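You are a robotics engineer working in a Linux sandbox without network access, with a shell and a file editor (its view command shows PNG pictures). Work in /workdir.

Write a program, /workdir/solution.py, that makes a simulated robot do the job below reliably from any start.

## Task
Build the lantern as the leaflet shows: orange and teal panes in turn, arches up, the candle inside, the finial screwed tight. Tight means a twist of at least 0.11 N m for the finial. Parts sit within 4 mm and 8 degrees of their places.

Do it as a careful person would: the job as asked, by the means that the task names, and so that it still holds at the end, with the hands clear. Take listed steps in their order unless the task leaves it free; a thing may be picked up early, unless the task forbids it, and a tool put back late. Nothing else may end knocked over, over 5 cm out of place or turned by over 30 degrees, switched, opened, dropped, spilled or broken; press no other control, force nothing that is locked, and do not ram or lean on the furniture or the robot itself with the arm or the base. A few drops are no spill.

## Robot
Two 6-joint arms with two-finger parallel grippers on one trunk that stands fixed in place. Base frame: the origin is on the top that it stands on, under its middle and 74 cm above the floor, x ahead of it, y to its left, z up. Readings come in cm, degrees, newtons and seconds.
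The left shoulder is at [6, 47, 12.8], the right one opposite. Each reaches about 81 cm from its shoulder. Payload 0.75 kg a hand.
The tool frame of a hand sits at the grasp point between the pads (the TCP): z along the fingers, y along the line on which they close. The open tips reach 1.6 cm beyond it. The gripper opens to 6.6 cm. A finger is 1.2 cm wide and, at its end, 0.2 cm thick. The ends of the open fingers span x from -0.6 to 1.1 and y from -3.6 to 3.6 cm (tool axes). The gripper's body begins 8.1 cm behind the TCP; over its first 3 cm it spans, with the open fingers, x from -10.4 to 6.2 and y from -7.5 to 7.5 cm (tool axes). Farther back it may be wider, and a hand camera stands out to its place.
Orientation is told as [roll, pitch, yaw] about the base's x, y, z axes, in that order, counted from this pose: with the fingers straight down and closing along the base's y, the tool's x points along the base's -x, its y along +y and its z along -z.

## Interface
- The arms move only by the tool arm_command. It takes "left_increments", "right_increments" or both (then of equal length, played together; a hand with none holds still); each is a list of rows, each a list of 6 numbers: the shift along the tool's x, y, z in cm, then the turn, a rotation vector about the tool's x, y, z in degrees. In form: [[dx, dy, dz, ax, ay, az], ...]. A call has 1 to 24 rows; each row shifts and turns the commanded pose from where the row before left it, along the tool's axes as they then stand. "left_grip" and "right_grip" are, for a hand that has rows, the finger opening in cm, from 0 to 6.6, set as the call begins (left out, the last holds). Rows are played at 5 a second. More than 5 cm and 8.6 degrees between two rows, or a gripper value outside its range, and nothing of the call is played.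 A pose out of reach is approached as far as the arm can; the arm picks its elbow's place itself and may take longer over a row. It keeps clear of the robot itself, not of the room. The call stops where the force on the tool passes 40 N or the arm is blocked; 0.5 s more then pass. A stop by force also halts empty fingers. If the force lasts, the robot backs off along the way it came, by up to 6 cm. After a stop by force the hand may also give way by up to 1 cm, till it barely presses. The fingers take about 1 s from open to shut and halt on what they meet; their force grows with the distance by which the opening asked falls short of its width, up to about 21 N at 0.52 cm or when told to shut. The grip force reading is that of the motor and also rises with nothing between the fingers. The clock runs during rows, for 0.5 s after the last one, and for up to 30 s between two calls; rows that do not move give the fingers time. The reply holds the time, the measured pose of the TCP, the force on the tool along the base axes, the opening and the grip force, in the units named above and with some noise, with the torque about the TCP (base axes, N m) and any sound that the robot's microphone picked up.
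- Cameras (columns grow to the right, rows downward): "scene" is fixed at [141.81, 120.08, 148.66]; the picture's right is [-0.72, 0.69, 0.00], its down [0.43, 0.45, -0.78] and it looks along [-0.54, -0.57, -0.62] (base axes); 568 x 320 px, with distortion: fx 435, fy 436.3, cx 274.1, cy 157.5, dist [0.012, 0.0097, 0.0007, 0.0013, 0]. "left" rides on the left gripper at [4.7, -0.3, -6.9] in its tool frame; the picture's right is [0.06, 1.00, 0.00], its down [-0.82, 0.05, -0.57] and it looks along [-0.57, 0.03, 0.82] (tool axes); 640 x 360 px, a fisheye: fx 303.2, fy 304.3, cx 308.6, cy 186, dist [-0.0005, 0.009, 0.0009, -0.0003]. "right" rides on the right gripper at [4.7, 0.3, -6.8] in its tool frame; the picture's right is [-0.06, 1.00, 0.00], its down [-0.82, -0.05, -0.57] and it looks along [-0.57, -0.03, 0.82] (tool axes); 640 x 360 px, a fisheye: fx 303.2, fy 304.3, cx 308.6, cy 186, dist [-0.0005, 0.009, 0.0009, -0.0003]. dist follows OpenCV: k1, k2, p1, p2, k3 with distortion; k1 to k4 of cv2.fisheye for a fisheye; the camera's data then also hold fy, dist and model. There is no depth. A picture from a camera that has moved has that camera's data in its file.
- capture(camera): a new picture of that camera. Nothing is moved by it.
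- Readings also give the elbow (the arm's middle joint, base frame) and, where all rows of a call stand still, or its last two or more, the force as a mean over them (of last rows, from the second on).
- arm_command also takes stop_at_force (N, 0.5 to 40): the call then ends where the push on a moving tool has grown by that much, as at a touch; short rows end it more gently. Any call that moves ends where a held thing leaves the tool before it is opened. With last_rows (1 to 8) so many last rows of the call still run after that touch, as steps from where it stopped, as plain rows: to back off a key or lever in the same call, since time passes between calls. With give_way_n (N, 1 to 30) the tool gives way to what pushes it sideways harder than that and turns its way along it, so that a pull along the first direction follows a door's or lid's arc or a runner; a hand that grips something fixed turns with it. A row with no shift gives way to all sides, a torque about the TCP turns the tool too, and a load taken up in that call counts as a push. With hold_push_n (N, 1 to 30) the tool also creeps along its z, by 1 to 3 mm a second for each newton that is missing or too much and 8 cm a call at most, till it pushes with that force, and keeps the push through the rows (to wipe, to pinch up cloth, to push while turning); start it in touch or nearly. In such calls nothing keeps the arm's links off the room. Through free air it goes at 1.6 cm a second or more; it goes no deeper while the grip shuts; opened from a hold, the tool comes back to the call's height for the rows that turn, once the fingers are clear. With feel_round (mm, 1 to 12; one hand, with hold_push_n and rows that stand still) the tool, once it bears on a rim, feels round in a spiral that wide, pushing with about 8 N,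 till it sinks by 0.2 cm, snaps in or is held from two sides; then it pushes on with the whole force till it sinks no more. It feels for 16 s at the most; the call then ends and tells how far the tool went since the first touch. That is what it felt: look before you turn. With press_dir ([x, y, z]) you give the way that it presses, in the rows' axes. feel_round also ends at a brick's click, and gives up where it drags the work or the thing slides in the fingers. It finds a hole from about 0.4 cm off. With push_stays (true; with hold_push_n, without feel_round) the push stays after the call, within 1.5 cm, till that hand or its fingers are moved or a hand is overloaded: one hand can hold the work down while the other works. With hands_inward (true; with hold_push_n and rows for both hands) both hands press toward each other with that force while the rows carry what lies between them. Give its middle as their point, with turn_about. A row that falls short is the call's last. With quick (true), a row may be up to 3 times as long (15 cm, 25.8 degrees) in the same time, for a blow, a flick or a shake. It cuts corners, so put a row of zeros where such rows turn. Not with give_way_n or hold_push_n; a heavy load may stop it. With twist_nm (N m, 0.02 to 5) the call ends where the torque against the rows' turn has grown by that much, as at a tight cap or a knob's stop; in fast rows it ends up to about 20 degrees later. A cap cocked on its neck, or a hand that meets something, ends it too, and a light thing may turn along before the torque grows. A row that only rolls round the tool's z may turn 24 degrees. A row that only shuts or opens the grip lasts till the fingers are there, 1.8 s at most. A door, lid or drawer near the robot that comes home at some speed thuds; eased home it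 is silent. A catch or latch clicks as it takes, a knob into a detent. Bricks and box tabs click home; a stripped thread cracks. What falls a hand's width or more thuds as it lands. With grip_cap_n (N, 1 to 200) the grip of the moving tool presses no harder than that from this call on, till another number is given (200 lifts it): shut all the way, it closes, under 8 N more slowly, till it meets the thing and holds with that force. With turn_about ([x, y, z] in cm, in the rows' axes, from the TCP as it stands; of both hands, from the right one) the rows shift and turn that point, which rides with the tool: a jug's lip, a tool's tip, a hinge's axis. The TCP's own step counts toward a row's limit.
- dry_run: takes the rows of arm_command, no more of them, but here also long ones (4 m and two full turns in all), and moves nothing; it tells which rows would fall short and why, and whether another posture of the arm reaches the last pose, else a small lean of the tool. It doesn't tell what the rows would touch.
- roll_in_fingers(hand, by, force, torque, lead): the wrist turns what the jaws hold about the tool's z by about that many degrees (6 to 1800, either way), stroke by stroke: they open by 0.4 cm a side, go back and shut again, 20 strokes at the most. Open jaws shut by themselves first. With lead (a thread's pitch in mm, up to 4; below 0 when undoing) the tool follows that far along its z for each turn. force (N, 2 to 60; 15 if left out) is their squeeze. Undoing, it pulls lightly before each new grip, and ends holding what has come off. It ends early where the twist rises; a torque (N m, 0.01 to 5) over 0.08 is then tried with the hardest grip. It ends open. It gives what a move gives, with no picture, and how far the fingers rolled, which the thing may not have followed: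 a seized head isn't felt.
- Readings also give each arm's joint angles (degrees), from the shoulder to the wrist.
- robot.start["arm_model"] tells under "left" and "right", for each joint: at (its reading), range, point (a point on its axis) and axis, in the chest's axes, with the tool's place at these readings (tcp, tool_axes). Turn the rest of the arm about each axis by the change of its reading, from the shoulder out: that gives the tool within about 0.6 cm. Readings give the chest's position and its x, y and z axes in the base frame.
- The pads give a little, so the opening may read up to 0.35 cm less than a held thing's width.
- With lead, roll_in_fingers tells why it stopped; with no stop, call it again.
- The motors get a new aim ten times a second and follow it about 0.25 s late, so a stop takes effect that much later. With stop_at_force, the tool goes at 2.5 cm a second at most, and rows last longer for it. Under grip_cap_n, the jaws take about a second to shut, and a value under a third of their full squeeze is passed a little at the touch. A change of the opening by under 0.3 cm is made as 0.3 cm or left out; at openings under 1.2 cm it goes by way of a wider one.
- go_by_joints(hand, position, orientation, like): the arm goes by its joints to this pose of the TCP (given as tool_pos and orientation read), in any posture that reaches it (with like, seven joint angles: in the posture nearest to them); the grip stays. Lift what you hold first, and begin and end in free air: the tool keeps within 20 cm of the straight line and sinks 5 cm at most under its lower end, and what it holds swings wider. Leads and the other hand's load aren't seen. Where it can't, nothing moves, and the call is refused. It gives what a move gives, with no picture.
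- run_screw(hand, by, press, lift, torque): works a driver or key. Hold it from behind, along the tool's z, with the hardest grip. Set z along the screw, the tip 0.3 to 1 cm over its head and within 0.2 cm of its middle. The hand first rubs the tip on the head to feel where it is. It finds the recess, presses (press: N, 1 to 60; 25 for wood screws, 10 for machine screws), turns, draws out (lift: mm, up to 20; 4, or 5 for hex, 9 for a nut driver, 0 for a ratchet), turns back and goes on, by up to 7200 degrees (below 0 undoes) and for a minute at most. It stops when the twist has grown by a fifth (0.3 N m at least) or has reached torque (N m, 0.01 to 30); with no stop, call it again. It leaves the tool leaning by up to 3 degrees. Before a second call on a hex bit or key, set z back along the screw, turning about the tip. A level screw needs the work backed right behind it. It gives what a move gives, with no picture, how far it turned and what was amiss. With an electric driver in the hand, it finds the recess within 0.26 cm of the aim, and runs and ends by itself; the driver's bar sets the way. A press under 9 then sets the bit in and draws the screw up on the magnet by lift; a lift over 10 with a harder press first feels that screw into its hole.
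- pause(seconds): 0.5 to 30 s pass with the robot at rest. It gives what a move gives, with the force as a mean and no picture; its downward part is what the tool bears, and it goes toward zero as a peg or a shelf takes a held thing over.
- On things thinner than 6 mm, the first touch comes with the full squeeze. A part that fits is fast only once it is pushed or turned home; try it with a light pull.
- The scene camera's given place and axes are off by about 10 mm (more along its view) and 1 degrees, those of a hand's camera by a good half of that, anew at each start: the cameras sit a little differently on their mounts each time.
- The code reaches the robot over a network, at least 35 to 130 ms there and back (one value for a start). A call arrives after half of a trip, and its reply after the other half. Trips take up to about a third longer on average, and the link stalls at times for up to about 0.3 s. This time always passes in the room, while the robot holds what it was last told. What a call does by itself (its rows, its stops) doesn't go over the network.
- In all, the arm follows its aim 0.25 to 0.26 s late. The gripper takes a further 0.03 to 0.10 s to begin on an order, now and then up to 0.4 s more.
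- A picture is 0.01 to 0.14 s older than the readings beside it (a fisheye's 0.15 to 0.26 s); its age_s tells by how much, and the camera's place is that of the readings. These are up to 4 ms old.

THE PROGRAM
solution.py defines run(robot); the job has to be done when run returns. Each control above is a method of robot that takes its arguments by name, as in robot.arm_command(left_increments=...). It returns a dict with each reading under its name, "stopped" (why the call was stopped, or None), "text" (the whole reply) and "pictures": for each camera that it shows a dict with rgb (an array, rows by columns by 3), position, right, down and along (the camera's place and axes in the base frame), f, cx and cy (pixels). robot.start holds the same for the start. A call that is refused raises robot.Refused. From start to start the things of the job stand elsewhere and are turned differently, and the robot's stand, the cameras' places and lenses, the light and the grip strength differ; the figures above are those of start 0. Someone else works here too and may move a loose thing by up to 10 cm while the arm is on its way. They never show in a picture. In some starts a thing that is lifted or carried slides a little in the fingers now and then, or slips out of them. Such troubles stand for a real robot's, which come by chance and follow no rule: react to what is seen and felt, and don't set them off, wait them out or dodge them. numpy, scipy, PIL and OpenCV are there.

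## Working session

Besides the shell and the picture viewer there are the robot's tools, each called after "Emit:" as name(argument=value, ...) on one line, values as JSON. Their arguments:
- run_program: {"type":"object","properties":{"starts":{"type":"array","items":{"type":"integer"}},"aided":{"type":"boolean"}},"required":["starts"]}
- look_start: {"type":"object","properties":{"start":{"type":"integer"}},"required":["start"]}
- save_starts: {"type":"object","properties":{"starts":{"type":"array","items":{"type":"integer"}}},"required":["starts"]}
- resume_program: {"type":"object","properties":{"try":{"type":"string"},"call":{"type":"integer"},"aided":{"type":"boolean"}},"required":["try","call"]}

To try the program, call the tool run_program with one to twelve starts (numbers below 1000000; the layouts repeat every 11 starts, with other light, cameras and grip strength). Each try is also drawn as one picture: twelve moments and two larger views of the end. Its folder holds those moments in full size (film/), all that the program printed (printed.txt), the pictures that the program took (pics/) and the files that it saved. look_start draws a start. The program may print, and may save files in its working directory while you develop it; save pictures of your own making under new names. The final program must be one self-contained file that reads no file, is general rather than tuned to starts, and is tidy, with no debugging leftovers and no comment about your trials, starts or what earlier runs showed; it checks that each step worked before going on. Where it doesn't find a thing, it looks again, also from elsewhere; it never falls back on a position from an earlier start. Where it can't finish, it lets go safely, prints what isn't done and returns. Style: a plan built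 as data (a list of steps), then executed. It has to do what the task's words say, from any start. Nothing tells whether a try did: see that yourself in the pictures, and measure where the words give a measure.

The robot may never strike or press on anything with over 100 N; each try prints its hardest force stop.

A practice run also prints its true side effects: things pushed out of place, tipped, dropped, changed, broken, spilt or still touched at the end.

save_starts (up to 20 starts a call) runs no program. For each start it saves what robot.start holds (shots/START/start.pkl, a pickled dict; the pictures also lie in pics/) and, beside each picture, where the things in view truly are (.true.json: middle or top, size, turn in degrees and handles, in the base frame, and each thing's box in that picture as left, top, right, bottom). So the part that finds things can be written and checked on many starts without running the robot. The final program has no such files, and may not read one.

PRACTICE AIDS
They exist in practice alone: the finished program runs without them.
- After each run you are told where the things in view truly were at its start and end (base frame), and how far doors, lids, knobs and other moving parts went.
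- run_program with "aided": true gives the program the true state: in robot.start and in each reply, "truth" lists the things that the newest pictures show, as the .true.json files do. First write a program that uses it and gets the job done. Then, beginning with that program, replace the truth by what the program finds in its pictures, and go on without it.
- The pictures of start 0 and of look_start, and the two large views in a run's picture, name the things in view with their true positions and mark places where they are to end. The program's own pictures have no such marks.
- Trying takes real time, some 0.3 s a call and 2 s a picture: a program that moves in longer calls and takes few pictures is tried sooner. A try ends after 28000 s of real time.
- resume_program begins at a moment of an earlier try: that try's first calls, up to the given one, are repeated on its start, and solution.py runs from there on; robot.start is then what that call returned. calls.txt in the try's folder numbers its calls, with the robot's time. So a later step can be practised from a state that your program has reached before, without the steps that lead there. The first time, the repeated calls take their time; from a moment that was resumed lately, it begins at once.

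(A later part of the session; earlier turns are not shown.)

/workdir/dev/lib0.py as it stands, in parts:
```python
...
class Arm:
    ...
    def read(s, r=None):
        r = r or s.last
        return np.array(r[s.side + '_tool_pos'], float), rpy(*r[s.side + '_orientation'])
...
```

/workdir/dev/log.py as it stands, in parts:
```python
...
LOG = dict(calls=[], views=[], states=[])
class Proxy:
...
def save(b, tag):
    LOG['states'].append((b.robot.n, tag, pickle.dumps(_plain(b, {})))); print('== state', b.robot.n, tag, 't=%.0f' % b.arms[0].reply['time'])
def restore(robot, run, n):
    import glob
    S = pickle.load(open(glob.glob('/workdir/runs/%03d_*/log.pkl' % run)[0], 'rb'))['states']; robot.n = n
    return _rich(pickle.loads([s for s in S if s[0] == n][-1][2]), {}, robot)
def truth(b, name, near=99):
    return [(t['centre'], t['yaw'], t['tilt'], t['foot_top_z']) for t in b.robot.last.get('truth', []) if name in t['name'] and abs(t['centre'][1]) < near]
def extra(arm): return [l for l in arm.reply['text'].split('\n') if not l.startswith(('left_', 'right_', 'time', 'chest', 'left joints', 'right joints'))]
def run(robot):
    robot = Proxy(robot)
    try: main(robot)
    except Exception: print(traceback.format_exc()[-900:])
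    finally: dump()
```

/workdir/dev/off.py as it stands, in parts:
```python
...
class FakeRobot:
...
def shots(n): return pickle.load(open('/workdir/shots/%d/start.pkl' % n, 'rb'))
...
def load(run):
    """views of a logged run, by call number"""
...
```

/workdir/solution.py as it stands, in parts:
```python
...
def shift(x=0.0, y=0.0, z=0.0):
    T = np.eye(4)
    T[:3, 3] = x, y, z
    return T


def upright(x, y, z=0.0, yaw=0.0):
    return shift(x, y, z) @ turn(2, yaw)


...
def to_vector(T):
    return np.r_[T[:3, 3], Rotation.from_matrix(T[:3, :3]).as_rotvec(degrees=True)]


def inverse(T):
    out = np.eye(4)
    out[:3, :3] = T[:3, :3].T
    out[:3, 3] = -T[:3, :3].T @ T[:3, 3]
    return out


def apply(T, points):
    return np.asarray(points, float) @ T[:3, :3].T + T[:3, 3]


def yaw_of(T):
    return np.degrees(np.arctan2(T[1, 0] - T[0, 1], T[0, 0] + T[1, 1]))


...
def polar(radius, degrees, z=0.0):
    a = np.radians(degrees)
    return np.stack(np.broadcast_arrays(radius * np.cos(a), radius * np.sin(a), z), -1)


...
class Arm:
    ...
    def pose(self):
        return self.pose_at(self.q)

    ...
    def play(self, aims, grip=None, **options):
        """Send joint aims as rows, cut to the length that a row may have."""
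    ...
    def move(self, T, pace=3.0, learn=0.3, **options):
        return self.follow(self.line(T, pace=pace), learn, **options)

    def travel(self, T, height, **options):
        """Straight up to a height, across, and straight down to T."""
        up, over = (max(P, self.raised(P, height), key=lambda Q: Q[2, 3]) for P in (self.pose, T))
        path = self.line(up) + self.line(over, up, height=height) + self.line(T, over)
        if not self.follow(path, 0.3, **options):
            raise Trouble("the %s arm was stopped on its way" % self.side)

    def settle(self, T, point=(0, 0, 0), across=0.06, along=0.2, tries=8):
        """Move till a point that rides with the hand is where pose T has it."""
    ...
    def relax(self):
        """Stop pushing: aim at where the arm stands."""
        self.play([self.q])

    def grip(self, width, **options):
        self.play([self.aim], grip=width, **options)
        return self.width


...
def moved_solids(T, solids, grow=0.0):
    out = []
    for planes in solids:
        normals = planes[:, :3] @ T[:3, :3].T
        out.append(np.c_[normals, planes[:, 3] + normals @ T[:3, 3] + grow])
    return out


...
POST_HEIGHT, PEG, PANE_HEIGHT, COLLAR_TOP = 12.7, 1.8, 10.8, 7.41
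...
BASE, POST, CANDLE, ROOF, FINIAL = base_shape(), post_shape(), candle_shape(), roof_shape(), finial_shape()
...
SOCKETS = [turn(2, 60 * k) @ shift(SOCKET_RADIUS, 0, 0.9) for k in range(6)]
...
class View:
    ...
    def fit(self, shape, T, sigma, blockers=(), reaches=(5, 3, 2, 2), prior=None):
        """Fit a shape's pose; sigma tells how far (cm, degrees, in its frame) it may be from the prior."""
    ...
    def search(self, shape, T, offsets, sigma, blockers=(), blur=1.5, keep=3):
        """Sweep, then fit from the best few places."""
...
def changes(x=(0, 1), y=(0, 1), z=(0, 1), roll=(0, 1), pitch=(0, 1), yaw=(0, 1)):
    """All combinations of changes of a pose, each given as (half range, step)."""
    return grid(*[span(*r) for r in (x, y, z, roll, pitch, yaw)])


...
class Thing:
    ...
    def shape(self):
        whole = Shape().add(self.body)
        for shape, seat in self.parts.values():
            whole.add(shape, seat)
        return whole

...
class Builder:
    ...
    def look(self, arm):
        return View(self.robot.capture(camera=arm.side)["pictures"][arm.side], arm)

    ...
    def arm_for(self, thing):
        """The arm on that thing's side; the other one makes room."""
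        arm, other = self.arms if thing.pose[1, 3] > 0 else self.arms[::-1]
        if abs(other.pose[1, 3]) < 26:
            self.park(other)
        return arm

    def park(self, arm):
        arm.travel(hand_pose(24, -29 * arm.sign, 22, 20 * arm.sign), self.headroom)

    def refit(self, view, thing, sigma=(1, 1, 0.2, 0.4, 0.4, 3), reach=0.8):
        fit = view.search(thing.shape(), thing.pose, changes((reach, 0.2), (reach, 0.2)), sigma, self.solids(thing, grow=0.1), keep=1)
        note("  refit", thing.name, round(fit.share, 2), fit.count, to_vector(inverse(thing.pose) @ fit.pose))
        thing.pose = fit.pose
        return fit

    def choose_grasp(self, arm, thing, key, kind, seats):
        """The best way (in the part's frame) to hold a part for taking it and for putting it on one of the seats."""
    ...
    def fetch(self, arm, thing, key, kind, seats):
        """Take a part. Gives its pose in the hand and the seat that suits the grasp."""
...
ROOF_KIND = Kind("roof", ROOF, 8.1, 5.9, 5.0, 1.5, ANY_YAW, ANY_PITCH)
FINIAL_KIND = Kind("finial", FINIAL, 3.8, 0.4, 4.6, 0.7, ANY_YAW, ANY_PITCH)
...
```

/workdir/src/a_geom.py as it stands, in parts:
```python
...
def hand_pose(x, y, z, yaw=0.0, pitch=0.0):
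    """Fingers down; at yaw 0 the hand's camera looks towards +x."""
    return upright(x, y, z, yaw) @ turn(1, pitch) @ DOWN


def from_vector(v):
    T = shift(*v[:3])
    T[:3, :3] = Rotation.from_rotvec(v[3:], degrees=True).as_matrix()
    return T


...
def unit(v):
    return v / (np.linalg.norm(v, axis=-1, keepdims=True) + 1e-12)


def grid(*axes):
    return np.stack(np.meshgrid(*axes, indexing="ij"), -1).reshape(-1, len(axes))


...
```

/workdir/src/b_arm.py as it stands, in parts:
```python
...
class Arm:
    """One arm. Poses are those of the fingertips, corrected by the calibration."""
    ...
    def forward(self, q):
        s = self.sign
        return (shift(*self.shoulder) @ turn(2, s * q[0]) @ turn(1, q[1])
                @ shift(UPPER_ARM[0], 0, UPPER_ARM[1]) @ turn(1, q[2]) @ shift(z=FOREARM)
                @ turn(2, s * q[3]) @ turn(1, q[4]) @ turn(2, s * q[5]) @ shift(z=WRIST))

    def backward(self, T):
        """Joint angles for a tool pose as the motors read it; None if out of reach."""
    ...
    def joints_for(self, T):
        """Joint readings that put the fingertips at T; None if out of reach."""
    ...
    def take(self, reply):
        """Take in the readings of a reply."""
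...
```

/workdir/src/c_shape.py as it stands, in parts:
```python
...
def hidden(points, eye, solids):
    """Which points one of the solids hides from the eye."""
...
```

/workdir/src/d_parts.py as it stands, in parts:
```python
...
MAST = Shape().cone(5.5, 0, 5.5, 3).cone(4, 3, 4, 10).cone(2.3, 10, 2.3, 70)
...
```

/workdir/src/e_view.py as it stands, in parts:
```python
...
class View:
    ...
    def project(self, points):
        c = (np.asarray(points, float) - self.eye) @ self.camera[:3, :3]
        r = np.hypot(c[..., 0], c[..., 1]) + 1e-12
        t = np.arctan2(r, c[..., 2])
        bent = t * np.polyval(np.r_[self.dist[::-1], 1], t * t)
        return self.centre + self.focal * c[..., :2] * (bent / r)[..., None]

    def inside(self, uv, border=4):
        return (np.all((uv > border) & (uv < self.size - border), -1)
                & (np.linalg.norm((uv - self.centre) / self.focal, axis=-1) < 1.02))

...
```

View /workdir/tmp/m.png

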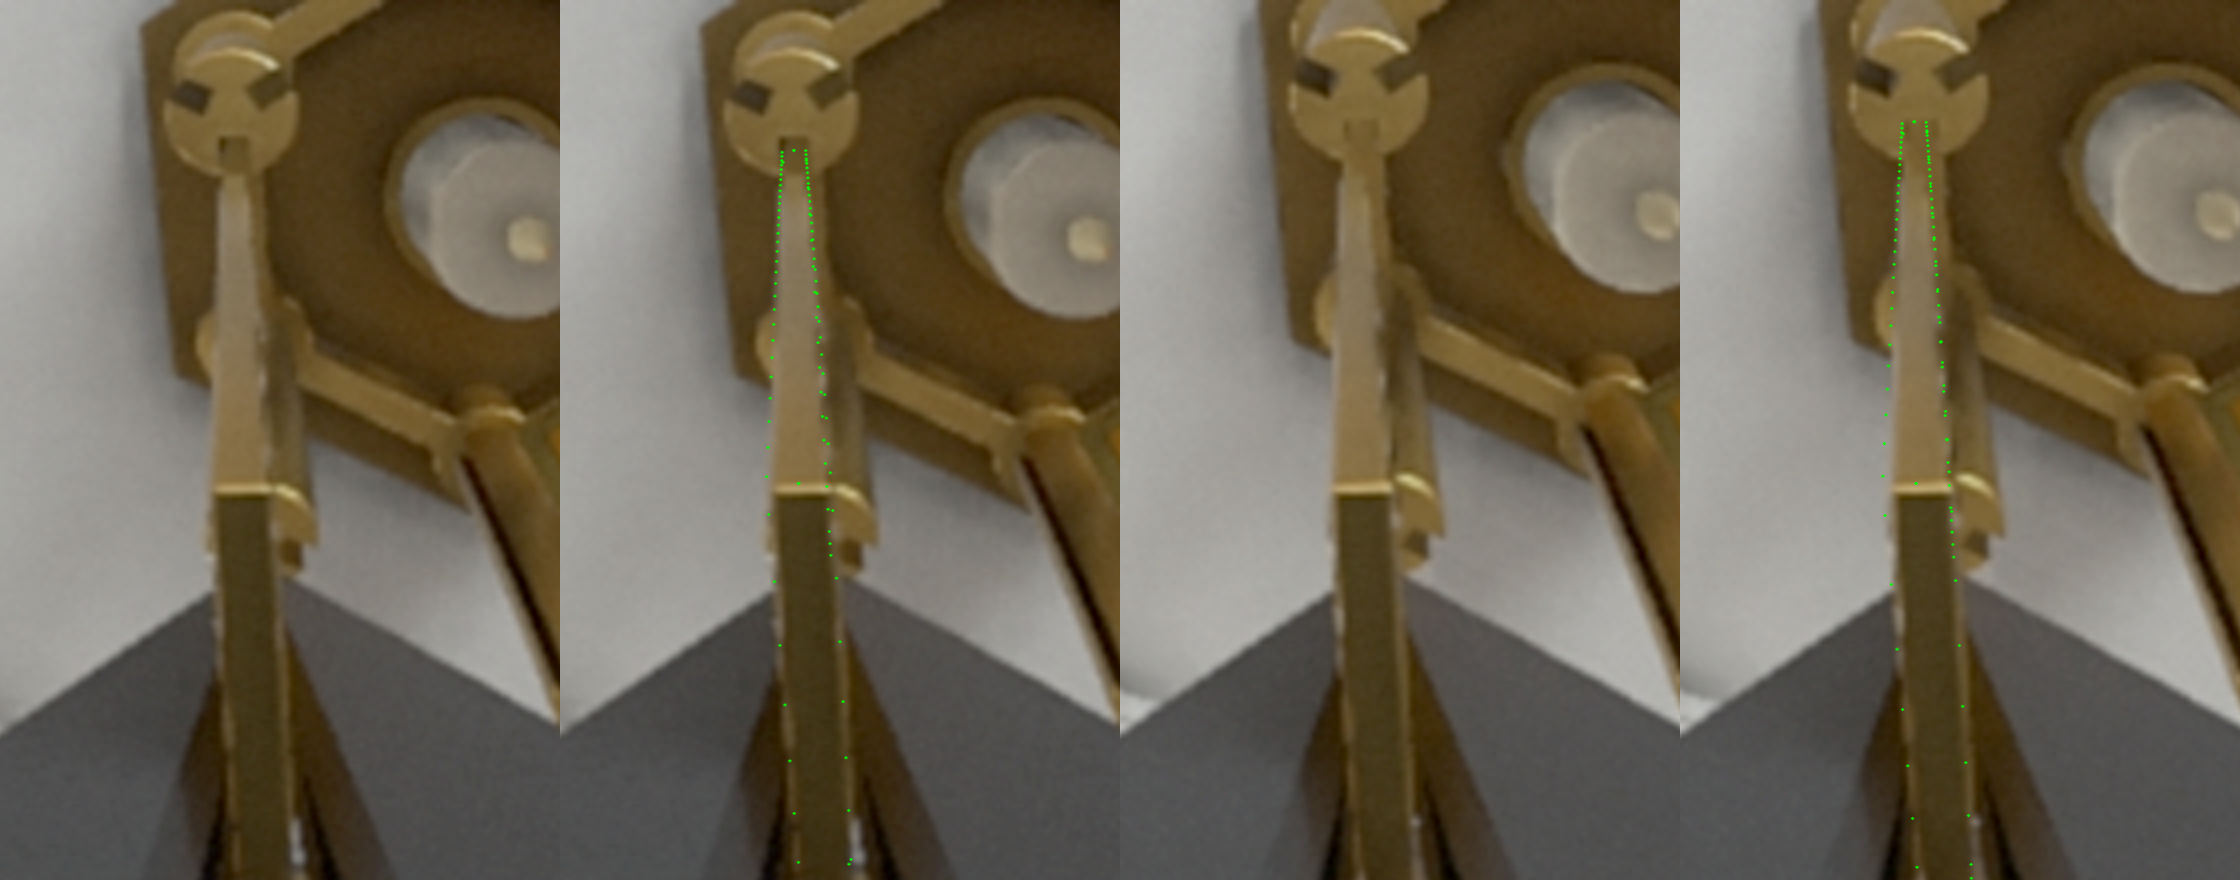

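```bash
cd /workdir
cat > tmp/t.py <<'E'
exec(open('dev/off.py').read())
def track(run,side):
    L,V=load(run); a=Arm(FakeRobot(shots(4)),side); T=None; out=[]
    for n,name,kw,r in L['calls']:
        if name!='arm_command' or side+'_increments' not in kw: continue
        a.take(r)
        if T is None or r['stopped']: T=a.forward(a.q); qa=a.q.copy(); out.append(None); continue
        for row in kw[side+'_increments']: T=T@from_vector(np.array(row))
        q=a.backward(T)
        out.append((n,q,a.q.copy(),len(kw[side+'_increments'])) if q is not None else None)
    return out
o=track(21,'right')
for p,c in list(zip(o,o[1:]))[:34]:
    if p and c: print(c[0],c[3],'daim',(c[1]-p[1])[[0,1,2,4]].round(2),'dq',(c[2]-p[2])[[0,1,2,4]].round(2),'q-aim',(c[2]-c[1])[[0,1,2,4]].round(2))
E
python tmp/t.py
```

```text
189 1 daim [-0.1   0.48 -0.81  0.57] dq [ 0.   -0.01 -0.04  0.  ] q-aim [ 0.14 -0.85  1.11 -0.88]
190 1 daim [ 0.   -0.02 -0.04  0.07] dq [ 0.    0.01 -0.04  0.03] q-aim [ 0.14 -0.82  1.11 -0.92]
191 1 daim [ 0.   -0.04 -0.03  0.04] dq [-0.   -0.02  0.02 -0.01] q-aim [ 0.13 -0.8   1.16 -0.97]
192 1 daim [ 0.01  0.   -0.1   0.08] dq [-0.   -0.02  0.06  0.  ] q-aim [ 0.12 -0.83  1.32 -1.05]
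193 1 daim [ 0.01  0.01 -0.15  0.07] dq [-0.   -0.02 -0.01  0.02] q-aim [ 0.1  -0.87  1.47 -1.1 ]
194 3 daim [ 0.   -1.29  3.3  -2.34] dq [-0.03 -0.25  2.13 -1.31] q-aim [ 0.07  0.18  0.29 -0.07]
195 2 daim [ 0.03  2.26 -4.72  3.29] dq [ 0.02  0.51 -3.89  2.72] q-aim [ 0.06 -1.56  1.12 -0.64]
197 1 daim [ 0.17 -0.03  0.89 -0.67] dq [-0.03  0.38 -0.16  0.06] q-aim [-0.14 -1.16  0.08  0.08]
198 1 daim [ 0.05 -0.4   0.22 -0.14] dq [ 0.2  -0.02  0.84 -0.53] q-aim [ 0.01 -0.78  0.69 -0.31]
199 1 daim [-0.18  0.02 -0.89  0.36] dq [-0.02  0.01 -0.48  0.03] q-aim [ 0.17 -0.79  1.1  -0.64]
200 1 daim [ 0.02 -0.04  0.54 -0.03] dq [0.04 0.02 0.58 0.02] q-aim [ 0.2  -0.73  1.14 -0.6 ]
201 1 daim [-0.06 -0.03 -0.69  0.  ] dq [-0.04 -0.05  0.04 -0.05] q-aim [ 0.22 -0.74  1.86 -0.64]
202 1 daim [ 0.03  0.04 -0.15  0.07] dq [-0.03  0.15 -1.24  0.25] q-aim [ 0.16 -0.64  0.78 -0.47]
203 4 daim [ 0.02 -1.41  3.86 -2.36] dq [-0.03 -0.4   3.12 -1.92] q-aim [ 0.11  0.38  0.05 -0.03]
204 2 daim [ 0.04  2.35 -4.88  3.37] dq [-0.01  0.38 -3.7   2.7 ] q-aim [ 0.06 -1.59  1.23 -0.7 ]
206 1 daim [-0.08 -1.34  2.34 -1.58] dq [ 0.06  0.    0.98 -0.8 ] q-aim [ 0.2  -0.24 -0.13  0.08]
207 1 daim [-0.08 -0.09  0.17 -0.09] dq [-0.02  0.02 -0.1   0.02] q-aim [ 0.26 -0.13 -0.4   0.19]
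208 1 daim [ 0.   -0.12  0.19 -0.1 ] dq [ 0.01 -0.03  0.93 -0.43] q-aim [ 0.27 -0.04  0.34 -0.14]
209 1 daim [-0.02 -0.05 -0.8   0.4 ] dq [-0.03 -0.09  0.25 -0.19] q-aim [ 0.27 -0.08  1.39 -0.73]
210 1 daim [ 0.02  0.03 -0.28  0.24] dq [-0.04  0.09 -0.98  0.56] q-aim [ 0.2  -0.02  0.69 -0.4 ]
211 4 daim [ 0.04 -1.25  3.68 -2.53] dq [ 0.04 -1.    2.92 -2.06] q-aim [ 0.2   0.24 -0.07  0.07]
212 2 daim [-0.03  2.34 -4.81  3.34] dq [-0.04  0.3  -3.5   2.5 ] q-aim [ 0.19 -1.8   1.24 -0.77]
214 1 daim [ 0.07 -0.47  2.17 -1.53] dq [ 0.03  0.02  1.28 -0.98] q-aim [ 0.14 -1.31  0.35 -0.22]
215 1 daim [-0.02  0.09 -0.57  0.38] dq [-0.   -0.02  0.07 -0.1 ] q-aim [ 0.16 -1.42  1.   -0.7 ]
216 1 daim [ 0.    0.13 -0.14  0.16] dq [-0.01  0.06 -0.26  0.35] q-aim [ 0.15 -1.49  0.88 -0.5 ]
217 1 daim [ 0.02  0.02  0.28 -0.41] dq [0. 0. 0. 0.] q-aim [ 0.13 -1.51  0.6  -0.09]
218 1 daim [ 0.01  0.09  0.02 -0.05] dq [ 0.02  0.18 -0.02  0.  ] q-aim [ 0.15 -1.42  0.56 -0.04]
219 1 daim [-0.02 -0.15  0.04 -0.05] dq [-0.01  0.05  0.    0.04] q-aim [ 0.16 -1.22  0.52  0.05]
220 4 daim [ 0.   -1.44  3.06 -2.09] dq [-0.03 -0.19  2.92 -2.36] q-aim [ 0.13  0.04  0.37 -0.23]
221 2 daim [ 0.04  2.33 -4.79  3.33] dq [ 0.01  0.07 -2.51  2.04] q-aim [ 0.1  -2.23  2.66 -1.51]
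223 1 daim [-0.02 -0.55  0.19 -0.2 ] dq [-0.02  0.06 -0.74  0.48] q-aim [ 0.1  -1.62  1.73 -0.83]
224 1 daim [ 0.04 -0.04  0.89 -0.57] dq [ 0.04  0.23 -0.27  0.14] q-aim [ 0.1  -1.34  0.56 -0.12]
225 1 daim [-0.04 -0.26  0.26 -0.14] dq [-0.03  0.05 -0.06 -0.05] q-aim [ 0.11 -1.03  0.24 -0.03]
```

```bash
cd /workdir; cat > dev/e18.py <<'E'
def hold(v, shape, held, sigma, blockers=()):
    f = v.fit(shape, v.hand @ held, sigma, blockers)
    return inverse(v.hand) @ f.pose, f
def main(robot):
    b = restore(robot, 19, 175); L, R = b.arms; A = b.arm_for(b.roof)
    for k in range(6): b.base.parts['post', k] = POST, SOCKETS[k]
    base = b.base; ROOF_KIND.pitches = FINIAL_KIND.pitches = (0,)
    seats = [upright(0, 0, 12.4, 60 * j) for j in range(6)]
    grasp, seat = b.choose_grasp(A, b.roof, None, ROOF_KIND, seats)
    A.travel(base.pose @ seat @ shift(z=2) @ grasp, 16, still=1, grip=5); b.refit(b.look(A), base)
    held, seat = b.fetch(A, b.roof, None, ROOF_KIND, seats)
    at = lambda z: base.pose @ seat @ shift(z=z) @ inverse(held)
    err = lambda: to_vector(inverse(base.pose @ seat) @ A.pose @ held)
    A.travel(at(2.2), 21.5, still=1); v = b.look(A); held, f = hold(v, ROOF, held, [.3, .3, .3, 3, 3, 3])
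    A.settle(at(1.7), held[:3, 3], 0.06, 0.3, 4); print('settled', err())
    for z in (0.6, -0.2, -0.9):
        A.move(at(z), pace=0.4, learn=0, still=1); print('roof', z, err(), extra(A))
    A.relax(); A.grip(5); A.move(shift(z=3) @ A.pose, still=1); v = b.look(A); f = v.search(ROOF, base.pose @ seat, changes(z=(1, .2)), [.5, .5, 1, 3, 3, 3])
    print('after', f.share, to_vector(inverse(base.pose @ seat) @ f.pose), truth(b, 'roof'))
    seat = upright(0, 0, (inverse(base.pose) @ f.pose)[2, 3], yaw_of(seat)); base.parts['roof'] = ROOF, seat; top = seat[2, 3] + COLLAR_TOP
    b.headroom = 23
    A = b.arm_for(b.finial); save(b, 'roof')
    held, seat = b.fetch(A, b.finial, None, FINIAL_KIND, [upright(0, 0, top, y) for y in range(0, 360, 30)])
    A.travel(at(1.6), 23, still=1); v = b.look(A); h, f = hold(v, FINIAL, held, [.2, .2, .2, 2, 2, .01]); print(f.share, to_vector(inverse(held) @ h)); held = h
    g = v.search(base.shape(), base.pose, changes((.8, .2), (.8, .2)), [1, 1, 1, 2, 2, 2], moved_solids(f.pose, FINIAL.solids, .05)); print(g.share, g.count, to_vector(inverse(base.pose) @ g.pose)); base.pose = g.pose
    A.settle(at(1.1), held[:3, 3], 0.05, 0.3, 5); print('settled', err())
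    for z in (0.3, -0.3):
        A.move(at(z), pace=0.4, learn=0, still=1); print('finial', z, err(), extra(A))
    v = b.look(A); print(truth(b, 'finial'), A.q)
    b.held, b.seat = held, seat; save(b, 'finial')
    for k in range(2):
        r = robot.roll_in_fingers(hand='left', by=720, force=15, torque=0.15, lead=1.25); A.take(r); print(err(), A.q, extra(A)); b.look(A); print(truth(b, 'finial'))
E
cat src/*.py dev/log.py dev/e18.py > solution.py
```

```text
(no output)
```

Emit:
resume_program(try="019_start4", call=175, aided=true)

```text
start 4: the program ran to its end; ended at 373 s after 41 calls; force stops 0; side effects: lantern finial is still touched; picture: runs/025_start4/film.png
truly, at the start (base frame, cm): lantern base middle [19.5, 3.9, 1.3], turned -113.0 degrees; lantern post middle [6.3, 30.7, 7.1], turned -7.0 degrees; orange pane middle [2.7, -10.3, 5.9], turned -7.0 degrees; lantern post middle [5.6, 25.7, 7.1], turned -7.0 degrees; orange pane middle [2.2, -13.9, 5.9], turned -7.0 degrees; lantern post middle [5.0, 20.8, 7.1], turned -7.0 degrees; orange pane middle [1.8, -17.4, 5.9], turned -7.0 degrees; lantern post middle [11.3, 30.1, 7.1], turned -7.0 degrees; teal pane middle [1.3, -21.0, 5.9], turned -7.0 degrees; lantern post middle [10.6, 25.1, 7.1], turned -7.0 degrees; teal pane middle [0.8, -24.6, 5.9], turned -7.0 degrees; lantern post middle [10.0, 20.1, 7.1], turned -7.0 degrees; teal pane middle [0.4, -28.2, 5.9], turned -7.0 degrees; battery candle middle [19.7, 26.3, 3.9], turned -114.0 degrees; lantern roof middle [21.1, -26.4, 4.1], turned -100.0 degrees; finial middle [30.4, 29.3, 1.9], turned -112.0 degrees
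truly, at the end (base frame, cm): lantern base middle [17.4, -1.3, 1.3], turned -104.0 degrees; orange pane middle [2.7, -10.3, 5.9], turned -7.0 degrees; lantern post middle [23.6, 0.4, 7.3], turned 16.0 degrees; orange pane middle [2.2, -13.9, 5.9], turned -7.0 degrees; lantern post middle [22.1, -5.8, 7.3], turned -44.0 degrees; orange pane middle [1.8, -17.4, 5.9], turned -7.0 degrees; lantern post middle [12.8, 3.1, 7.3], turned 16.0 degrees; teal pane middle [1.3, -21.0, 5.9], turned -7.0 degrees; lantern post middle [11.2, -3.1, 7.3], turned -44.0 degrees; teal pane middle [0.8, -24.6, 5.9], turned -7.0 degrees; lantern post middle [15.8, -7.6, 7.3], turned 16.0 degrees; teal pane middle [0.4, -28.2, 5.9], turned -7.0 degrees; battery candle middle [17.4, -1.4, 4.7], turned -158.0 degrees; lantern roof middle [17.5, -1.4, 16.7], turned -108.0 degrees; finial middle [17.5, -1.5, 22.4], turned 59.0 degrees; lantern leaflet middle [46.9, -2.4, 13.3], turned -100.0 degrees
  grasp 0.03 (0, 165)
  refit base 0.77 740 [ 0.    0.03  0.12  0.04  0.59 -0.23]
  grasp 0.03 (0, 165)
  refit roof 0.84 227 [ 0.03  0.63 -0.15  0.14 -0.2   0.75]
  width 2.9 [ 0.02 -0.06  0.04  0.03  0.1  -0.12]
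settled [-0.06  0.05  1.45  0.06 -0.22 -0.02]
roof 0.6 [ 0.13  0.02  0.32  0.05 -0.54  0.02] []
roof -0.2 [0.03 0.01 0.04 0.03 0.3  0.03] []
roof -0.9 [-0.06  0.03  0.02  0.2   1.08  0.09] []
after 0.8153846153846154 [ 0.05  0.01  0.05 -0.18  0.   -0.13] [([17.4, -1.4, 16.7], -104.0, 0, [12.6, 20.7])]
== state 197 roof t=266
  grasp 1.21 (0, 330)
  refit finial 0.82 53 [ 0.07  0.22  0.15 -0.03 -0.15  0.  ]
  width 2.57 [-0.03 -0.06  0.13  0.2  -0.02 -0.1 ]
0.7794117647058824 [-0.01 -0.04  0.02 -0.06 -0.63  0.  ]
0.8 124 [-0.07  0.04  0.03 -0.25  0.15 -0.01]
settled [ 0.13 -0.03  0.8   0.04 -0.11 -0.1 ]
finial 0.3 [ 0.02  0.03  0.82 -0.1  -0.55 -0.06] []
finial -0.3 [ 0.01  0.03  0.82 -0.74 -1.47 -0.08] []
[([17.4, -1.4, 22.4], -153.0, 0, [20.5, 24.3])] [ 77.14  31.66  44.16  -1.5  103.14   2.8 ]
== state 212 finial t=318
[   0.32   -0.1     0.41   -2.88    0.65 -177.99] [  77.19   31.96   44.44   -1.81  104.16 -175.16] ['fingers rolled: 165.0', 'strokes: 5', 'stopped: the arm has no room for the strokes']
[([17.6, -1.4, 22.4], 59.0, 0, [20.5, 24.3])]
[   0.29   -0.21    0.6    -2.1     0.77 -178.19] [  77.46   31.74   44.46   -2.15  103.98 -175.16] ['fingers rolled: 3.0', 'strokes: 3', 'stopped: the arm has no room for the strokes']
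[([17.5, -1.5, 22.4], 59.0, 0, [20.5, 24.3])]
```

```bash
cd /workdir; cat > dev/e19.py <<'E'
def main(robot):
    b = restore(robot, 25, 212); L, R = b.arms; A = L; base = b.base; held, seat = b.held, b.seat
    err = lambda: to_vector(inverse(base.pose @ seat) @ A.pose @ held)[:3]
    def spin(to, step, **o):
        aim = A.aim.copy(); n = int(abs(to - aim[5]) / step) + 1
        return A.play([np.r_[aim[:5], s] for s in np.linspace(aim[5], to, n + 1)[1:]], **o)
    A.move(shift(z=-0.2) @ A.pose, learn=0)
    for k in range(8):
        ok = spin(-150, 7.5, twist_nm=0.15)
        print(k, ok, A.q[5], A.reply['left_torque'], err(), extra(A)); b.look(A); print('  ', truth(b, 'finial'), truth(b, 'roof'))
        if not ok: break
        A.grip(3.8); spin(150, 7.7)
        P = A.pose; P[:3, 3] = apply(base.pose @ seat, [0, 0, 0.8]) + P[:3, 0] * 0.25; A.settle(P, across=.1, along=.3, tries=3); A.grip(0)
        held = inverse(A.pose) @ base.pose @ seat; print('  w', A.width)
    save(b, 'tight')
    for k in range(6):
        spin(A.aim[5] - 2, 1); print(A.aim[5], A.q[5], A.reply['left_torque'], extra(A))
    b.look(A); print('  ', truth(b, 'finial'), truth(b, 'roof'))
E
cat src/*.py dev/log.py dev/e19.py > solution.py
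```

```text
(no output)
```

Emit:
resume_program(try="025_start4", call=212, aided=true)

```text
start 4: the program ran to its end; ended at 488 s after 67 calls; force stops 0; side effects: lantern finial is still touched; picture: runs/026_start4/film.png
truly, at the start (base frame, cm): lantern base middle [19.5, 3.9, 1.3], turned -113.0 degrees; lantern post middle [6.3, 30.7, 7.1], turned -7.0 degrees; orange pane middle [2.7, -10.3, 5.9], turned -7.0 degrees; lantern post middle [5.6, 25.7, 7.1], turned -7.0 degrees; orange pane middle [2.2, -13.9, 5.9], turned -7.0 degrees; lantern post middle [5.0, 20.8, 7.1], turned -7.0 degrees; orange pane middle [1.8, -17.4, 5.9], turned -7.0 degrees; lantern post middle [11.3, 30.1, 7.1], turned -7.0 degrees; teal pane middle [1.3, -21.0, 5.9], turned -7.0 degrees; lantern post middle [10.6, 25.1, 7.1], turned -7.0 degrees; teal pane middle [0.8, -24.6, 5.9], turned -7.0 degrees; lantern post middle [10.0, 20.1, 7.1], turned -7.0 degrees; teal pane middle [0.4, -28.2, 5.9], turned -7.0 degrees; battery candle middle [19.7, 26.3, 3.9], turned -114.0 degrees; lantern roof middle [21.1, -26.4, 4.1], turned -100.0 degrees; finial middle [30.4, 29.3, 1.9], turned -112.0 degrees
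truly, at the end (base frame, cm): lantern base middle [17.4, -1.3, 1.3], turned -104.0 degrees; orange pane middle [2.7, -10.3, 5.9], turned -7.0 degrees; lantern post middle [23.4, 0.2, 7.3], turned 16.0 degrees; orange pane middle [2.2, -13.9, 5.9], turned -7.0 degrees; lantern post middle [21.7, -5.7, 7.3], turned -44.0 degrees; orange pane middle [1.8, -17.4, 5.9], turned -7.0 degrees; lantern post middle [13.1, 3.1, 7.3], turned 16.0 degrees; teal pane middle [1.3, -21.0, 5.9], turned -7.0 degrees; lantern post middle [11.4, -2.9, 7.3], turned -44.0 degrees; teal pane middle [0.8, -24.6, 5.9], turned -7.0 degrees; lantern post middle [15.7, -7.3, 7.3], turned 16.0 degrees; teal pane middle [0.4, -28.2, 5.9], turned -7.0 degrees; battery candle middle [17.4, -1.4, 4.7], turned -158.0 degrees; lantern roof middle [17.4, -1.2, 16.8], turned -126.0 degrees; finial middle [17.4, -1.2, 21.9], turned -172.0 degrees; pane rack middle [1.5, -19.2, 1.1], turned -97.0 degrees
0 True -149.64 [-0.26, 0.03, 0.05] [ 0.48 -0.24  0.78] []
   [([17.7, -1.8, 22.4], 64.0, 0, [20.5, 24.3])] [([17.7, -1.8, 16.7], -107.0, 0, [12.6, 20.8])]
  w 2.58
1 True -149.64 [0.1, 0.1, 0.01] [-0.03  0.01  0.19] []
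   [([17.7, -1.5, 22.6], 126.0, 1, [20.7, 24.5])] [([17.6, -1.6, 17.0], -112.0, 1, [12.8, 21.1])]
  w 2.57
2 True -150.0577130325197 [0.25, 0.07, 0.08] [-0.01 -0.07 -0.04] []
   [([17.5, -1.4, 22.3], -160.0, 0, [20.4, 24.2])] [([17.5, -1.4, 16.7], -112.0, 0, [12.6, 20.8])]
  w 2.6
3 True -149.94949195514153 [0.36, 0.05, 0.07] [-0.03  0.03  0.01] []
   [([17.5, -1.4, 22.2], -99.0, 0, [20.3, 24.1])] [([17.5, -1.4, 16.7], -115.0, 0, [12.7, 20.8])]
  w 2.59
4 True -150.16590331835317 [-0.36, -0.07, 0.04] [-0.04 -0.06 -0.11] []
   [([17.5, -1.3, 22.1], -34.0, 0, [20.2, 24.0])] [([17.5, -1.3, 16.7], -115.0, 0, [12.7, 20.8])]
  w 2.56
5 True -150.07095843164436 [-0.05, 0.06, 0.05] [0.01 0.16 0.02] []
   [([17.5, -1.1, 22.1], 24.0, 1, [20.2, 24.1])] [([17.5, -1.2, 16.8], -115.0, 1, [12.6, 21.1])]
  w 2.6
6 True -150.17715198163347 [-0.31, 0.11, 0.02] [-0.02 -0.06 -0.02] []
   [([17.5, -1.4, 22.0], 99.0, 1, [20.1, 23.9])] [([17.5, -1.4, 16.8], -109.0, 1, [12.7, 20.9])]
  w 2.54
7 False -112.79336445419584 [0.59, 0.19, -0.04] [-0.17 -0.02 -0.02] ['stopped in row 12 (left hand): the torque grew by the amount asked; the commanded pose is now the measured one']
   [([17.4, -1.2, 22.0], -166.0, 1, [20.1, 23.9])] [([17.4, -1.3, 16.8], -121.0, 1, [12.6, 21.1])]
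== state 272 tight t=480
-114.79336445419584 -112.87411950462959 [-0.36, 0.06, 0.24] []
-116.79336445419584 -113.97643718058902 [0.65, 0.1, 0.43] []
-118.79336445419584 -115.7636602760433 [0.64, 0.06, 0.47] []
-120.79336445419584 -117.58065298640886 [0.64, 0.07, 0.51] []
-122.79336445419584 -119.03999999999999 [-0.26, -0.01, 0.54] []
-124.79336445419584 -121.30306135310876 [-0.25, -0.06, 0.55] []
   [([17.4, -1.2, 21.9], -172.0, 0, [20.0, 23.9])] [([17.4, -1.2, 16.8], -126.0, 0, [12.6, 20.9])]
```

```bash
cd /workdir; cat > dev/e20.py <<'E'
def main(robot):
    b = restore(robot, 26, 272); L, R = b.arms; A = L
    def spin(to, step, **o):
        aim = A.aim.copy(); n = int(abs(to - aim[5]) / step) + 1
        return A.play([np.r_[aim[:5], s] for s in np.linspace(aim[5], to, n + 1)[1:]], **o)
    print(A.q)
    for k in range(12):
        spin(A.aim[5] - 4, 1); print(A.aim[5].round(1), A.q[5].round(1), A.reply['left_torque'][2], A.reply['left_grip_force'], extra(A))
        if k % 4 == 3: b.look(A); print('  ', truth(b, 'finial'), truth(b, 'roof'))
    print(A.reply['text'])
E
cat src/*.py dev/log.py dev/e20.py > solution.py
```

```text
(no output)
```

Emit:
resume_program(try="026_start4", call=272, aided=true)

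```text
start 4: the program ran to its end; ended at 501 s after 15 calls; force stops 0; side effects: lantern finial is still touched; picture: runs/027_start4/film.png
truly, at the start (base frame, cm): lantern base middle [19.5, 3.9, 1.3], turned -113.0 degrees; lantern post middle [6.3, 30.7, 7.1], turned -7.0 degrees; orange pane middle [2.7, -10.3, 5.9], turned -7.0 degrees; lantern post middle [5.6, 25.7, 7.1], turned -7.0 degrees; orange pane middle [2.2, -13.9, 5.9], turned -7.0 degrees; lantern post middle [5.0, 20.8, 7.1], turned -7.0 degrees; orange pane middle [1.8, -17.4, 5.9], turned -7.0 degrees; lantern post middle [11.3, 30.1, 7.1], turned -7.0 degrees; teal pane middle [1.3, -21.0, 5.9], turned -7.0 degrees; lantern post middle [10.6, 25.1, 7.1], turned -7.0 degrees; teal pane middle [0.8, -24.6, 5.9], turned -7.0 degrees; lantern post middle [10.0, 20.1, 7.1], turned -7.0 degrees; teal pane middle [0.4, -28.2, 5.9], turned -7.0 degrees; battery candle middle [19.7, 26.3, 3.9], turned -114.0 degrees; lantern roof middle [21.1, -26.4, 4.1], turned -100.0 degrees; finial middle [30.4, 29.3, 1.9], turned -112.0 degrees
truly, at the end (base frame, cm): lantern base middle [17.4, -1.3, 1.3], turned -104.0 degrees; orange pane middle [2.7, -10.3, 5.9], turned -7.0 degrees; lantern post middle [23.7, 0.4, 7.3], turned 16.0 degrees; orange pane middle [2.2, -13.9, 5.9], turned -7.0 degrees; lantern post middle [22.0, -5.8, 7.3], turned -44.0 degrees; orange pane middle [1.8, -17.4, 5.9], turned -7.0 degrees; lantern post middle [12.8, 3.2, 7.3], turned 16.0 degrees; teal pane middle [1.3, -21.0, 5.9], turned -7.0 degrees; lantern post middle [11.2, -3.1, 7.3], turned -44.0 degrees; teal pane middle [0.8, -24.6, 5.9], turned -7.0 degrees; lantern post middle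 [15.8, -7.6, 7.3], turned 16.0 degrees; teal pane middle [0.4, -28.2, 5.9], turned -7.0 degrees; battery candle middle [17.4, -1.4, 4.7], turned -158.0 degrees; lantern roof middle [17.3, -1.2, 16.8], turned -166.0 degrees; finial middle [17.3, -1.2, 22.0], turned 148.0 degrees; pane rack middle [1.5, -19.2, 1.1], turned -97.0 degrees
[  77.6    28.43   50.54   -2.06   98.96 -112.79]
-116.8 -114.0 0.43 32.6 []
-120.8 -117.2 0.58 32.8 []
-124.8 -120.8 0.56 33.0 []
-128.8 -124.9 0.55 32.8 []
   [([17.4, -1.2, 22.0], -175.0, 1, [20.1, 23.9])] [([17.4, -1.3, 16.8], -129.0, 1, [12.6, 21.0])]
-132.8 -129.4 0.43 32.8 []
-136.8 -133.6 0.5 33.0 []
-140.8 -138.5 0.29 33.0 []
-144.8 -143.8 0.13 32.7 []
   [([17.4, -1.2, 21.9], 166.0, 0, [20.0, 23.8])] [([17.4, -1.2, 16.8], -148.0, 0, [12.7, 20.9])]
-148.8 -148.1 0.11 33.0 []
-152.8 -151.9 0.03 33.0 []
-156.8 -156.2 0.03 33.3 []
-160.8 -160.4 0.06 33.0 []
   [([17.3, -1.2, 22.0], 148.0, 0, [20.1, 23.9])] [([17.3, -1.2, 16.8], -166.0, 0, [12.7, 20.9])]
time: 500.6
left_tool_pos: [17.37, -1.25, 22.18]
left_orientation: [-1.3, 2.4, 122.4]
left_wrist_force: [-3.6, 18.0, -4.8]
left_torque: [-0.3, -0.2, 0.06]
left_gripper_width: 2.46
left_grip_force: 33.0
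left_joint angles: [77.6, 28.3, 0.0, 50.6, -2.1, 99.2, -160.4]
left_elbow: [10.21, 28.0, 36.39]
right_tool_pos: [23.88, -29.8, 23.93]
right_orientation: [-0.8, -0.1, 17.4]
right_wrist_force: [-0.6, -0.7, 0.6]
right_torque: [0.0, -0.01, 0.0]
right_gripper_width: 4.98
right_grip_force: 0.1
right_joint angles: [44.5, -20.7, 0.0, 108.9, -0.8, 92.2, 27.1]
right_elbow: [2.39, -50.5, 43.01]
left joints allow a turn about the tool's z of: [10.0, -330.0]
chest position: [-0.01, 0.0, 12.79]
chest axes: [[1.0, 0.0, 0.0], [0.0, 1.0, 0.0], [0.0, 0.0, 1.0]]
```

```bash
cd /workdir; cat > tmp/t.py <<'E'
exec(open('dev/off.py').read())
S=shots(4); a=Arm(FakeRobot(S),'right'); a.room=13.5
P=grid(np.arange(-6,39,2.),np.arange(-42,5,2.),[1.])
P=P[(np.hypot(P[:,0]-6,P[:,1]+47)>11)&(np.hypot(P[:,0],P[:,1])>6)]
C=[]
for x in (10,14,18,22,26,30):
  for y in (-30,-24,-18,-12,-6):
    for yaw in range(-180,180,45):
      for pitch in (0,15):
       for z in (22,27):
        T=hand_pose(x,y,z,yaw,pitch); q=a.joints_for(T)
        if q is None or abs(q[5])>150 or q[2]<35 or q[4]>115 or np.hypot(x,y)<17: continue
        a.q=q; v=View(dict(S['pictures']['right'],rgb=np.zeros((360,640,3),np.uint8)),a)
        ok=v.inside(v.project(P),12)&~hidden(P,v.eye,moved_solids(np.eye(4),v.fingers,.3)+MAST.solids)
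        c=unit(v.eye-P)[:,2]; C.append(((x,y,z,yaw,pitch),ok*np.clip((c-.6)/.25,0,1)))
print(len(C),len(P))
def val(s): return np.mean(np.minimum(s,1)*2+np.minimum(s,2)+.3*np.minimum(s,3))
for N in (4,5):
  best=None
  for seed in range(6):
    rng=np.random.default_rng(seed); sel=list(rng.integers(len(C),size=N))
    for it in range(4):
        for j in range(N):
            s=sum(C[i][1] for k,i in enumerate(sel) if k!=j); sel[j]=max(range(len(C)),key=lambda i:val(s+C[i][1]))
    s=sum(C[i][1] for i in sel)
    if best is None or val(s)>best[0]: best=val(s),[C[i][0] for i in sel],[(s>t).mean().round(2) for t in (.5,1.5,2.5)]
  print(best)
E
python tmp/t.py
```

```text
613 498
(np.float64(4.603169941449731), [(30, -6, 27, -180, 15), (10, -30, 27, 90, 15), (30, -24, 27, -180, 15), (18, -24, 27, -180, 15)], [np.float64(0.99), np.float64(0.92), np.float64(0.51)])
(np.float64(4.754845471277854), [(10, -30, 27, 90, 15), (18, -24, 27, -180, 15), (30, -6, 27, -180, 15), (30, -24, 27, -180, 15), (14, -24, 27, 135, 15)], [np.float64(1.0), np.float64(0.97), np.float64(0.73)])
```

```bash
cd /workdir; python - <<'E'
s=open('dev/log.py').read()
s=s.replace("    robot = Proxy(robot)\n","    robot = Proxy(robot); LOG['start'] = dict(robot.start, pictures={k: {a: c for a, c in p.items() if a != 'rgb'} for k, p in robot.start['pictures'].items()})\n")
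open('dev/log.py','w').write(s)
E
cat > dev/e21.py <<'E'
def main(robot):
    b = Builder(robot); L, R = b.arms
    for A in (L, R): View(robot.start['pictures'][A.side], A)
    for A in sorted(b.arms, key=lambda a: -abs(a.pose[1, 3])): b.park(A)
    for A in (R, L):
        s = A.sign; base = None
        for x, y, yaw in [(10, 30, 90), (14, 24, 135), (18, 24, 180), (30, 24, 180), (30, 6, 180)]:
            A.travel(hand_pose(x, -s * y, 27, s * yaw, 15), 22, still=1); b.look(A)
            base = base or truth(b, 'lantern base')
        for yaw, d, z in [(140, 4, 17), (140, 2, 10), (70, 5, 17), (70, 2, 10), (0, 2, 10), (0, 4, 17)]:
            c = base[0][0] - polar(d, yaw * s)
            A.travel(hand_pose(c[0], c[1], z, yaw * s), 10, still=1); b.look(A)
        b.park(A)
E
cat src/*.py dev/log.py dev/e21.py > solution.py
```

```text
(no output)
```

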